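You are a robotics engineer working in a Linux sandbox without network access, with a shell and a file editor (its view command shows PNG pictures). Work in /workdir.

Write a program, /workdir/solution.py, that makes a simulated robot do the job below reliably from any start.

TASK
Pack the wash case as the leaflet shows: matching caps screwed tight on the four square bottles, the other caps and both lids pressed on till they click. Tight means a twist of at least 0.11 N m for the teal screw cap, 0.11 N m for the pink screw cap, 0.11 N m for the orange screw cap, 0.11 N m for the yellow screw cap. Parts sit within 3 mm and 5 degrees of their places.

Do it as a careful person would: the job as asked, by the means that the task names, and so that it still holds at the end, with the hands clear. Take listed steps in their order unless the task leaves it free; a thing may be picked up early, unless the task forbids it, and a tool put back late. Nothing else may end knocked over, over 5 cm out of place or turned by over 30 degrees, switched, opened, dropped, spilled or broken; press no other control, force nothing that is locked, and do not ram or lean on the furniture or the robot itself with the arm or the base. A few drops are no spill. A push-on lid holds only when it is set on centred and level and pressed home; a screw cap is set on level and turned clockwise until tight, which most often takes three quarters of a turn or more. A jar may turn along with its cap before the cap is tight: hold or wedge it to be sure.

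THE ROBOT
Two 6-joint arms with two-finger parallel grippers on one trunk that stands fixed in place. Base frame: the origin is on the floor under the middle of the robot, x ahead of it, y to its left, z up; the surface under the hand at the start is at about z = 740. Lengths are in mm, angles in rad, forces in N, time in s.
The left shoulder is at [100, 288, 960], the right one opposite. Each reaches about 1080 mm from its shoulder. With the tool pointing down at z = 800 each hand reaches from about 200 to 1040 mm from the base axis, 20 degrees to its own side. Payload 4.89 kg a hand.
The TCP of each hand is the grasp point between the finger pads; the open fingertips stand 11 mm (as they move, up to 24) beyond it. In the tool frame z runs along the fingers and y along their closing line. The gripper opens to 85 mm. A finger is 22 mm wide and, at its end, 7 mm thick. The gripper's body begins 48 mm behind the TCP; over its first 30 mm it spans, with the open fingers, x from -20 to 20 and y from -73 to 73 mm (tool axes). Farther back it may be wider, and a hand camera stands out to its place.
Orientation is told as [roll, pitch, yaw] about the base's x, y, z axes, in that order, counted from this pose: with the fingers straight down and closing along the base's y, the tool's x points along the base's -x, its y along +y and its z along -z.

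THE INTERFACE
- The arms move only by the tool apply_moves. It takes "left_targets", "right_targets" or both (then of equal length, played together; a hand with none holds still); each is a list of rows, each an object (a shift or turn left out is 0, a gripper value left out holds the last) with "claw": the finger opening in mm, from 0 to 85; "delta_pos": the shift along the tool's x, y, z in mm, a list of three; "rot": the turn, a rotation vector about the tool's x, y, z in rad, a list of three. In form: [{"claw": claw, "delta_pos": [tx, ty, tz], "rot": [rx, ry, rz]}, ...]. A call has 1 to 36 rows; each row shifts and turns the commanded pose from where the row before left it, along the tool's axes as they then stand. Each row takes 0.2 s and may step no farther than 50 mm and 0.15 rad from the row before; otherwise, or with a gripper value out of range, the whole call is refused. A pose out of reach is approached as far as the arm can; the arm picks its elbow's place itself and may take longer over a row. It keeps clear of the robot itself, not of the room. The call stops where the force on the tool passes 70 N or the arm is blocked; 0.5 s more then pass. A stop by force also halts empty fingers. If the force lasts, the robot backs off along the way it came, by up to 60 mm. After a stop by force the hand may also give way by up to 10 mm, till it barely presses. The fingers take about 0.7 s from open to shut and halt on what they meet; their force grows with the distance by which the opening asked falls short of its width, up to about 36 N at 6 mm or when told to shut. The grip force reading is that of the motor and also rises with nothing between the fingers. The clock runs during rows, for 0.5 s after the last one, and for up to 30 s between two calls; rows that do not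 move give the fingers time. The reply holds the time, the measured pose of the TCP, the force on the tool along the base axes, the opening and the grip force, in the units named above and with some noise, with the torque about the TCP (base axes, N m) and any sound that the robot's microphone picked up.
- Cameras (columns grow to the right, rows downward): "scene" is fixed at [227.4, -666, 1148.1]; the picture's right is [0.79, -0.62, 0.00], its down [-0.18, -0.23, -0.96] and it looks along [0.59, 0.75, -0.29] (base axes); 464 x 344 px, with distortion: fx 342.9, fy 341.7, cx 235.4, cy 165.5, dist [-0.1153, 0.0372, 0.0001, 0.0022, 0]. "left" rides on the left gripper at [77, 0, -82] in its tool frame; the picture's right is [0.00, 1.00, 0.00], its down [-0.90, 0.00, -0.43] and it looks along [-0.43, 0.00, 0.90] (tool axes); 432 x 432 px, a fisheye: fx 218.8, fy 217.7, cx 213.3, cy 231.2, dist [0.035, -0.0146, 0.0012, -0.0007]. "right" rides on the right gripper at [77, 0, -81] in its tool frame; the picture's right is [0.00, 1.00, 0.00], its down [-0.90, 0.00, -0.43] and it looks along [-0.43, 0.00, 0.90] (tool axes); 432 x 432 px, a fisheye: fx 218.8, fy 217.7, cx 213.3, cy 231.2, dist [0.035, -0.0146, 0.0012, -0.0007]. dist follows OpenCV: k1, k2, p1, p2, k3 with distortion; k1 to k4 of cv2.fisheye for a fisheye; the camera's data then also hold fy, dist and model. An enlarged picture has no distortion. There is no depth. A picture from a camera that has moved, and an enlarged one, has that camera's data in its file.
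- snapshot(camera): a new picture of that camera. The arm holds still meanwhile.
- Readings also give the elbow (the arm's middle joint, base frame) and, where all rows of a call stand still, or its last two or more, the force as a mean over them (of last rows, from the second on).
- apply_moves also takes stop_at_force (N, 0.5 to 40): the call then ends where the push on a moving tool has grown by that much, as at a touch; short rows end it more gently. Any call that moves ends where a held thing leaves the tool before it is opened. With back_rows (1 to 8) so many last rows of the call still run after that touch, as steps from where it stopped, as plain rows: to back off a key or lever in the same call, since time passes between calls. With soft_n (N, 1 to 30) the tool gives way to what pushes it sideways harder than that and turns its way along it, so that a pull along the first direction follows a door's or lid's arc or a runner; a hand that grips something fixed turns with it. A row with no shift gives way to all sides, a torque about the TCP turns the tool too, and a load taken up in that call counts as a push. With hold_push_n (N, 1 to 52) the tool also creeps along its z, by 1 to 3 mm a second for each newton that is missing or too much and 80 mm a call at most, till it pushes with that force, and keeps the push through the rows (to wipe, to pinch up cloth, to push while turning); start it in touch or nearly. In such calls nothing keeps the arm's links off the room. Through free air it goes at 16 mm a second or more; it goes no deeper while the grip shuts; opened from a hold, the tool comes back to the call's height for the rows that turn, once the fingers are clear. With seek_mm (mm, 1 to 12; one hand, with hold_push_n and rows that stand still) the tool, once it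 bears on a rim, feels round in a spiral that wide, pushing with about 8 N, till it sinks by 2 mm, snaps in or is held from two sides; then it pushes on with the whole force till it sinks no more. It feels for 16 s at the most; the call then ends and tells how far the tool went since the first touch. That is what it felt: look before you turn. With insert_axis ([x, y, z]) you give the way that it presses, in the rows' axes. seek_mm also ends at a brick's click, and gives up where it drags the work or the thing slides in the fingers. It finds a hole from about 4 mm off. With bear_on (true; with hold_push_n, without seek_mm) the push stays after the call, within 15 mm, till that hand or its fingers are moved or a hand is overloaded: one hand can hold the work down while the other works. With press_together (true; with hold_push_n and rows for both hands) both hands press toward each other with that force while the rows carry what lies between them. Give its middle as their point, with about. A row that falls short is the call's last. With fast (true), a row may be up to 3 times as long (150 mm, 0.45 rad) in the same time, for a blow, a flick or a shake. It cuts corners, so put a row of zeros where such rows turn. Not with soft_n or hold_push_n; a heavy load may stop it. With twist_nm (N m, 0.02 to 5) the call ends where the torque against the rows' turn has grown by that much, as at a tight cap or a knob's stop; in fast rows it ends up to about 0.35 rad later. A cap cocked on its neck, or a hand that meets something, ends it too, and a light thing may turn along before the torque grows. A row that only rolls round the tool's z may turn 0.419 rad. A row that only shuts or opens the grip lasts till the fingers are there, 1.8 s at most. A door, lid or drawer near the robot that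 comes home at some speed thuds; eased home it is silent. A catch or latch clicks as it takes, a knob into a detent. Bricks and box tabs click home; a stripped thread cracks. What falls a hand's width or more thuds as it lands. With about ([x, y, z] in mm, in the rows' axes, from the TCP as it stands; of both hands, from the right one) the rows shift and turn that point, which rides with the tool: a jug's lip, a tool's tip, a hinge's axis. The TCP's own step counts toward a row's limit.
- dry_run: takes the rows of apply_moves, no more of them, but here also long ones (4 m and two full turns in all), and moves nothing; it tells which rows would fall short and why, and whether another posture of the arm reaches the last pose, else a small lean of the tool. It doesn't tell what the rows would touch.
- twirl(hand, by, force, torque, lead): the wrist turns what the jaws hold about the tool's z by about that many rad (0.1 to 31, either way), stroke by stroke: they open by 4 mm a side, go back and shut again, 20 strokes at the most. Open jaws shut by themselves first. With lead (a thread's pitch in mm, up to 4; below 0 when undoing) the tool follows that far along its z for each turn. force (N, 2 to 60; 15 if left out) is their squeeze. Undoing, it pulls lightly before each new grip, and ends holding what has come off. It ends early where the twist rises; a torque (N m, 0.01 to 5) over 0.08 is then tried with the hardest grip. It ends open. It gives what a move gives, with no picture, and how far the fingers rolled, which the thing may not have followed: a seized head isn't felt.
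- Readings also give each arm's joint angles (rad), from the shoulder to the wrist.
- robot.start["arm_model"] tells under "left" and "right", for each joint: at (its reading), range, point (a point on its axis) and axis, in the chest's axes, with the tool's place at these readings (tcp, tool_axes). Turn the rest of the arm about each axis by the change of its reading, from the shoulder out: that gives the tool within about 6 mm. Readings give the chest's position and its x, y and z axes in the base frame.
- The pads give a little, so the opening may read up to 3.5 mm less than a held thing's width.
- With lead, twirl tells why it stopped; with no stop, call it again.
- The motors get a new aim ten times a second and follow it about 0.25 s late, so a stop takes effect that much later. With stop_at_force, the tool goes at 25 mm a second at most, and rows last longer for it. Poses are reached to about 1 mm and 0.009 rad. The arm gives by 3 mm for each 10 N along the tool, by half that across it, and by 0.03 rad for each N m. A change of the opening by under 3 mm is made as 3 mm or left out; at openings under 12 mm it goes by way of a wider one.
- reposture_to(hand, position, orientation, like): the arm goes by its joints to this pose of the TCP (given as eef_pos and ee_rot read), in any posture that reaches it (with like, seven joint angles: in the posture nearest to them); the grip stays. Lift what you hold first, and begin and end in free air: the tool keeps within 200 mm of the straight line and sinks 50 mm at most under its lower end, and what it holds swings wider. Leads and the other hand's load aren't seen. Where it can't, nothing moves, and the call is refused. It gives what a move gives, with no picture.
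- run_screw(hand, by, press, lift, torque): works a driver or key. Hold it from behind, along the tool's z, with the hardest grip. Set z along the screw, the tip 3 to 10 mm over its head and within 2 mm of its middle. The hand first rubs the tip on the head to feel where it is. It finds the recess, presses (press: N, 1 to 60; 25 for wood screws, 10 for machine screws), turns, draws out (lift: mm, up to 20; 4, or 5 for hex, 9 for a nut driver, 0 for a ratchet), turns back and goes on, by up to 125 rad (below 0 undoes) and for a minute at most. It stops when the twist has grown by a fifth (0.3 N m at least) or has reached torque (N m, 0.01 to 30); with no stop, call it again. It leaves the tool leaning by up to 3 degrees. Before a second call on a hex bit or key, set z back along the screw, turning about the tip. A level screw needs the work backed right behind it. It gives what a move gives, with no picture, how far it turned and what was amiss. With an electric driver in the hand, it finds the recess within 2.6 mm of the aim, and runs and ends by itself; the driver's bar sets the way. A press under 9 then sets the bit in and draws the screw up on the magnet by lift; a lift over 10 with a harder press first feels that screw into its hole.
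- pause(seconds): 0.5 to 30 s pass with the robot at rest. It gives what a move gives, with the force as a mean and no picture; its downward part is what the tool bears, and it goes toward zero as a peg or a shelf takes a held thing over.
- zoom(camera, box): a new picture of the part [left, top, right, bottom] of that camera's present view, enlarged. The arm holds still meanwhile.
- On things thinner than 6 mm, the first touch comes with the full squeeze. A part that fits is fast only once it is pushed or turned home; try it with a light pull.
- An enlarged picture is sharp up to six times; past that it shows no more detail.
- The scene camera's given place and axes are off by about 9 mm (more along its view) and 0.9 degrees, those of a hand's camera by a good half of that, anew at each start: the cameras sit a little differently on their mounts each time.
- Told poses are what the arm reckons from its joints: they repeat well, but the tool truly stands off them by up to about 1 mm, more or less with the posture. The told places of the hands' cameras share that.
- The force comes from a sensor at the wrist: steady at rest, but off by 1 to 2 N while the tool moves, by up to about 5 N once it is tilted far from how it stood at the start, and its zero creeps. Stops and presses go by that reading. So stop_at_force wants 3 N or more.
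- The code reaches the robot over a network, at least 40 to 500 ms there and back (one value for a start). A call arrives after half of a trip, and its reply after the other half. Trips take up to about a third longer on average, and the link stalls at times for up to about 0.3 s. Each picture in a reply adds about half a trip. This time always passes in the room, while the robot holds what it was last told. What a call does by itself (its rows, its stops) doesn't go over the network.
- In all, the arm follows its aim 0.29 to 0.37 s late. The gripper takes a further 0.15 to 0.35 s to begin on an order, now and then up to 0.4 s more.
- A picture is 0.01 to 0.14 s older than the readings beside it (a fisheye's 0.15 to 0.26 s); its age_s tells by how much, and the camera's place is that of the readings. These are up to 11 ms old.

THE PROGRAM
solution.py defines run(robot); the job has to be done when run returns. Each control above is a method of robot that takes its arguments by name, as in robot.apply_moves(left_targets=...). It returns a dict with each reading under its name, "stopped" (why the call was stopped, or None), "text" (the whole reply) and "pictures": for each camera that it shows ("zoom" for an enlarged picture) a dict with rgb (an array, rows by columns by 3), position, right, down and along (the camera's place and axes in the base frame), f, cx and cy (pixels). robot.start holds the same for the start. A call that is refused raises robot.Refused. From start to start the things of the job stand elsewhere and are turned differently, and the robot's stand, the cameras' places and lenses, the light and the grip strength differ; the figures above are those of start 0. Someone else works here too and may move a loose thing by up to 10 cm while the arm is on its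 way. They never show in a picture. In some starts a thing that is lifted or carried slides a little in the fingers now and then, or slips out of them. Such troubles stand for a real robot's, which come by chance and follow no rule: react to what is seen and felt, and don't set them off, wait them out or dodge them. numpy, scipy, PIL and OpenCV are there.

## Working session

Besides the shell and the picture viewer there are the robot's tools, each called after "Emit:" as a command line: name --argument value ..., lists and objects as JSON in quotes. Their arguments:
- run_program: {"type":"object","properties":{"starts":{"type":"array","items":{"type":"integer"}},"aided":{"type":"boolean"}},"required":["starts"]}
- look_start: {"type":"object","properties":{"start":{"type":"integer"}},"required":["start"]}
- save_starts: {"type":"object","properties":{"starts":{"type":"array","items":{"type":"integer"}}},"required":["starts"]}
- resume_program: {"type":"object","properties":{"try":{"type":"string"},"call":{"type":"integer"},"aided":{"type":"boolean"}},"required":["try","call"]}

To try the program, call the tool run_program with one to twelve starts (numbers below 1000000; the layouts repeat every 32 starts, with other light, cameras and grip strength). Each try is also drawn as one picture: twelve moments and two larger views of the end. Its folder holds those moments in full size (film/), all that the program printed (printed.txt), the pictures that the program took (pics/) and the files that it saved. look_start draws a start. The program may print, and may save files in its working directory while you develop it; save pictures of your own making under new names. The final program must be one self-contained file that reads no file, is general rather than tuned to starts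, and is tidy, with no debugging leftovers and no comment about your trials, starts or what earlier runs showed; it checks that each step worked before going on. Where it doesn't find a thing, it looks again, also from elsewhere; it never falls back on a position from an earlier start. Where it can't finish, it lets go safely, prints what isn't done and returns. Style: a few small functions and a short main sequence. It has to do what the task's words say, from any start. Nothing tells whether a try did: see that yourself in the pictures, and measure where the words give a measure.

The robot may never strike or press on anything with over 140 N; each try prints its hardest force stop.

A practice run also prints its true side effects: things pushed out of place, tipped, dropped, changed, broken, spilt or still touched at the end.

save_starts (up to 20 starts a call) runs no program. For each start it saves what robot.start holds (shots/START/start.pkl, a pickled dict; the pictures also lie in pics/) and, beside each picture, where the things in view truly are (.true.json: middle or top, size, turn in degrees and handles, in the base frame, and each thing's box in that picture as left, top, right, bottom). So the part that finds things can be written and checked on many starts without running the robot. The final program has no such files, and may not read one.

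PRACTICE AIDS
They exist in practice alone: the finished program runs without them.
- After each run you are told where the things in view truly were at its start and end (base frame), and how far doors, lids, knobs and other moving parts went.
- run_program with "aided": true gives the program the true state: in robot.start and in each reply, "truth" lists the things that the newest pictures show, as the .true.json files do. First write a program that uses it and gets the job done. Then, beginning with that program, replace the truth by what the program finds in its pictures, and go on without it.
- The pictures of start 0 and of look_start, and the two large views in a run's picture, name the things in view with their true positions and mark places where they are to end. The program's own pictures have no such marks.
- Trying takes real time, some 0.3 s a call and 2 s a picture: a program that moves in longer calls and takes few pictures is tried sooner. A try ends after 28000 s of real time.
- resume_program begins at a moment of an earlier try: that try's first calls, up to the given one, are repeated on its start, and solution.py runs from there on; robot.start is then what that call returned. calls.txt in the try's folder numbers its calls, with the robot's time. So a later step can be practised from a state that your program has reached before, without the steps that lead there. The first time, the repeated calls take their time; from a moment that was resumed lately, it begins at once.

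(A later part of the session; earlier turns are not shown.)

View /workdir/v/a.png

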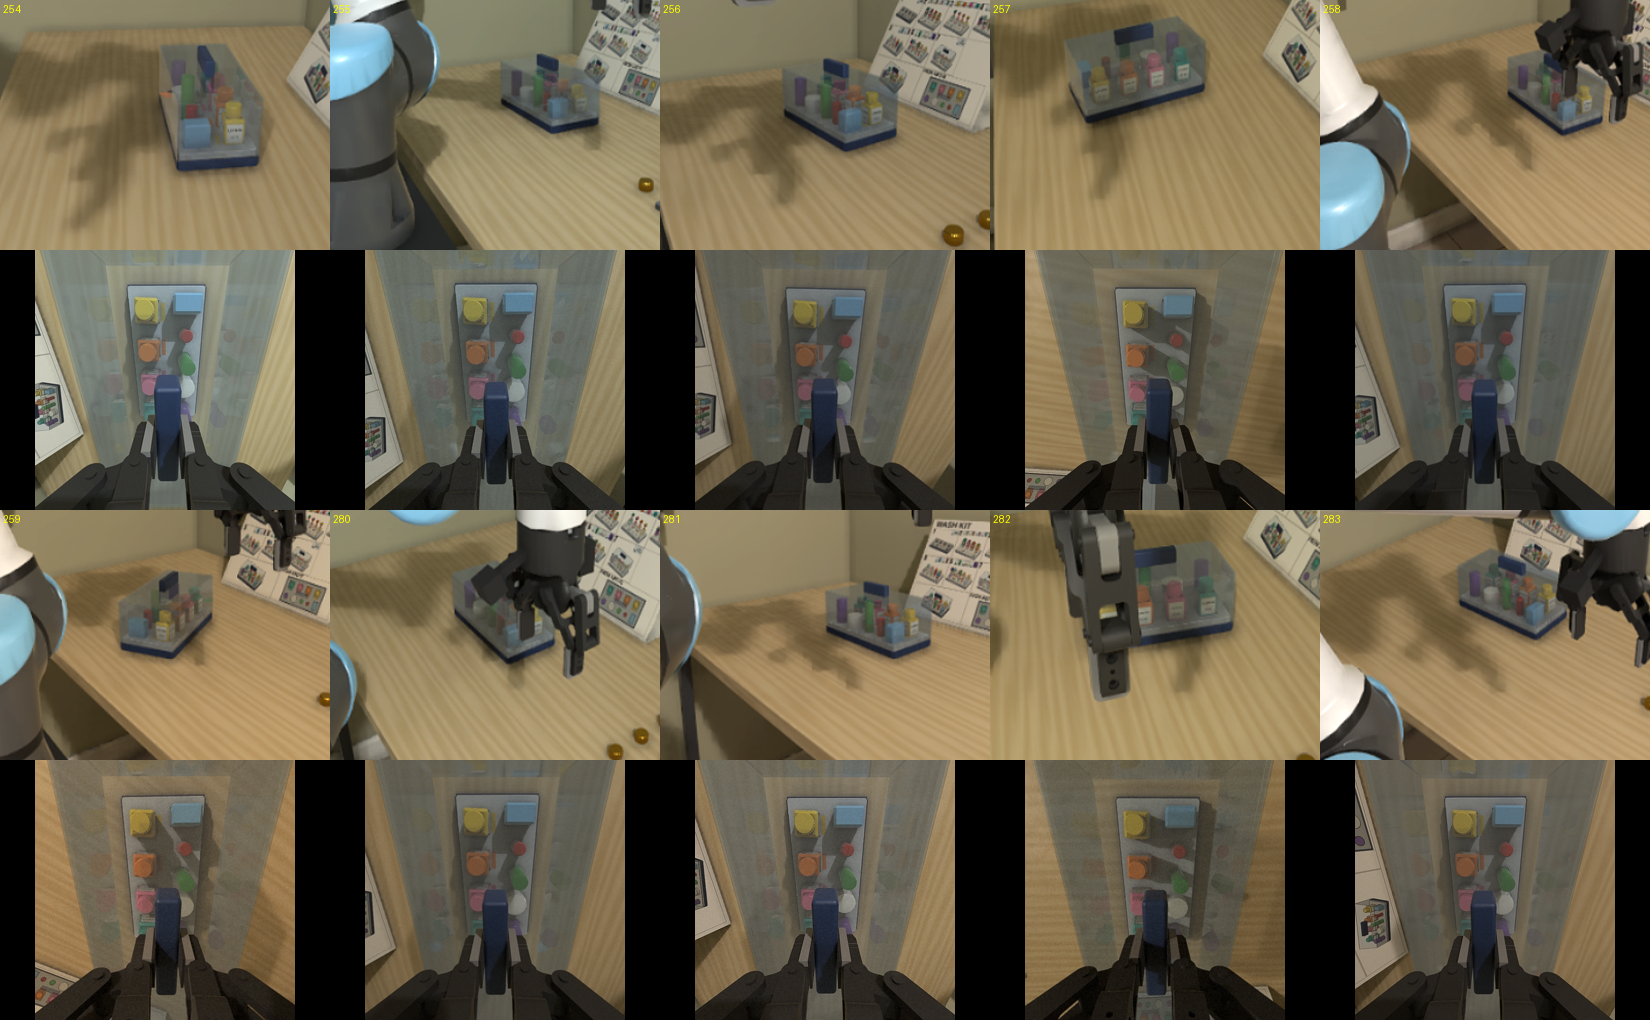

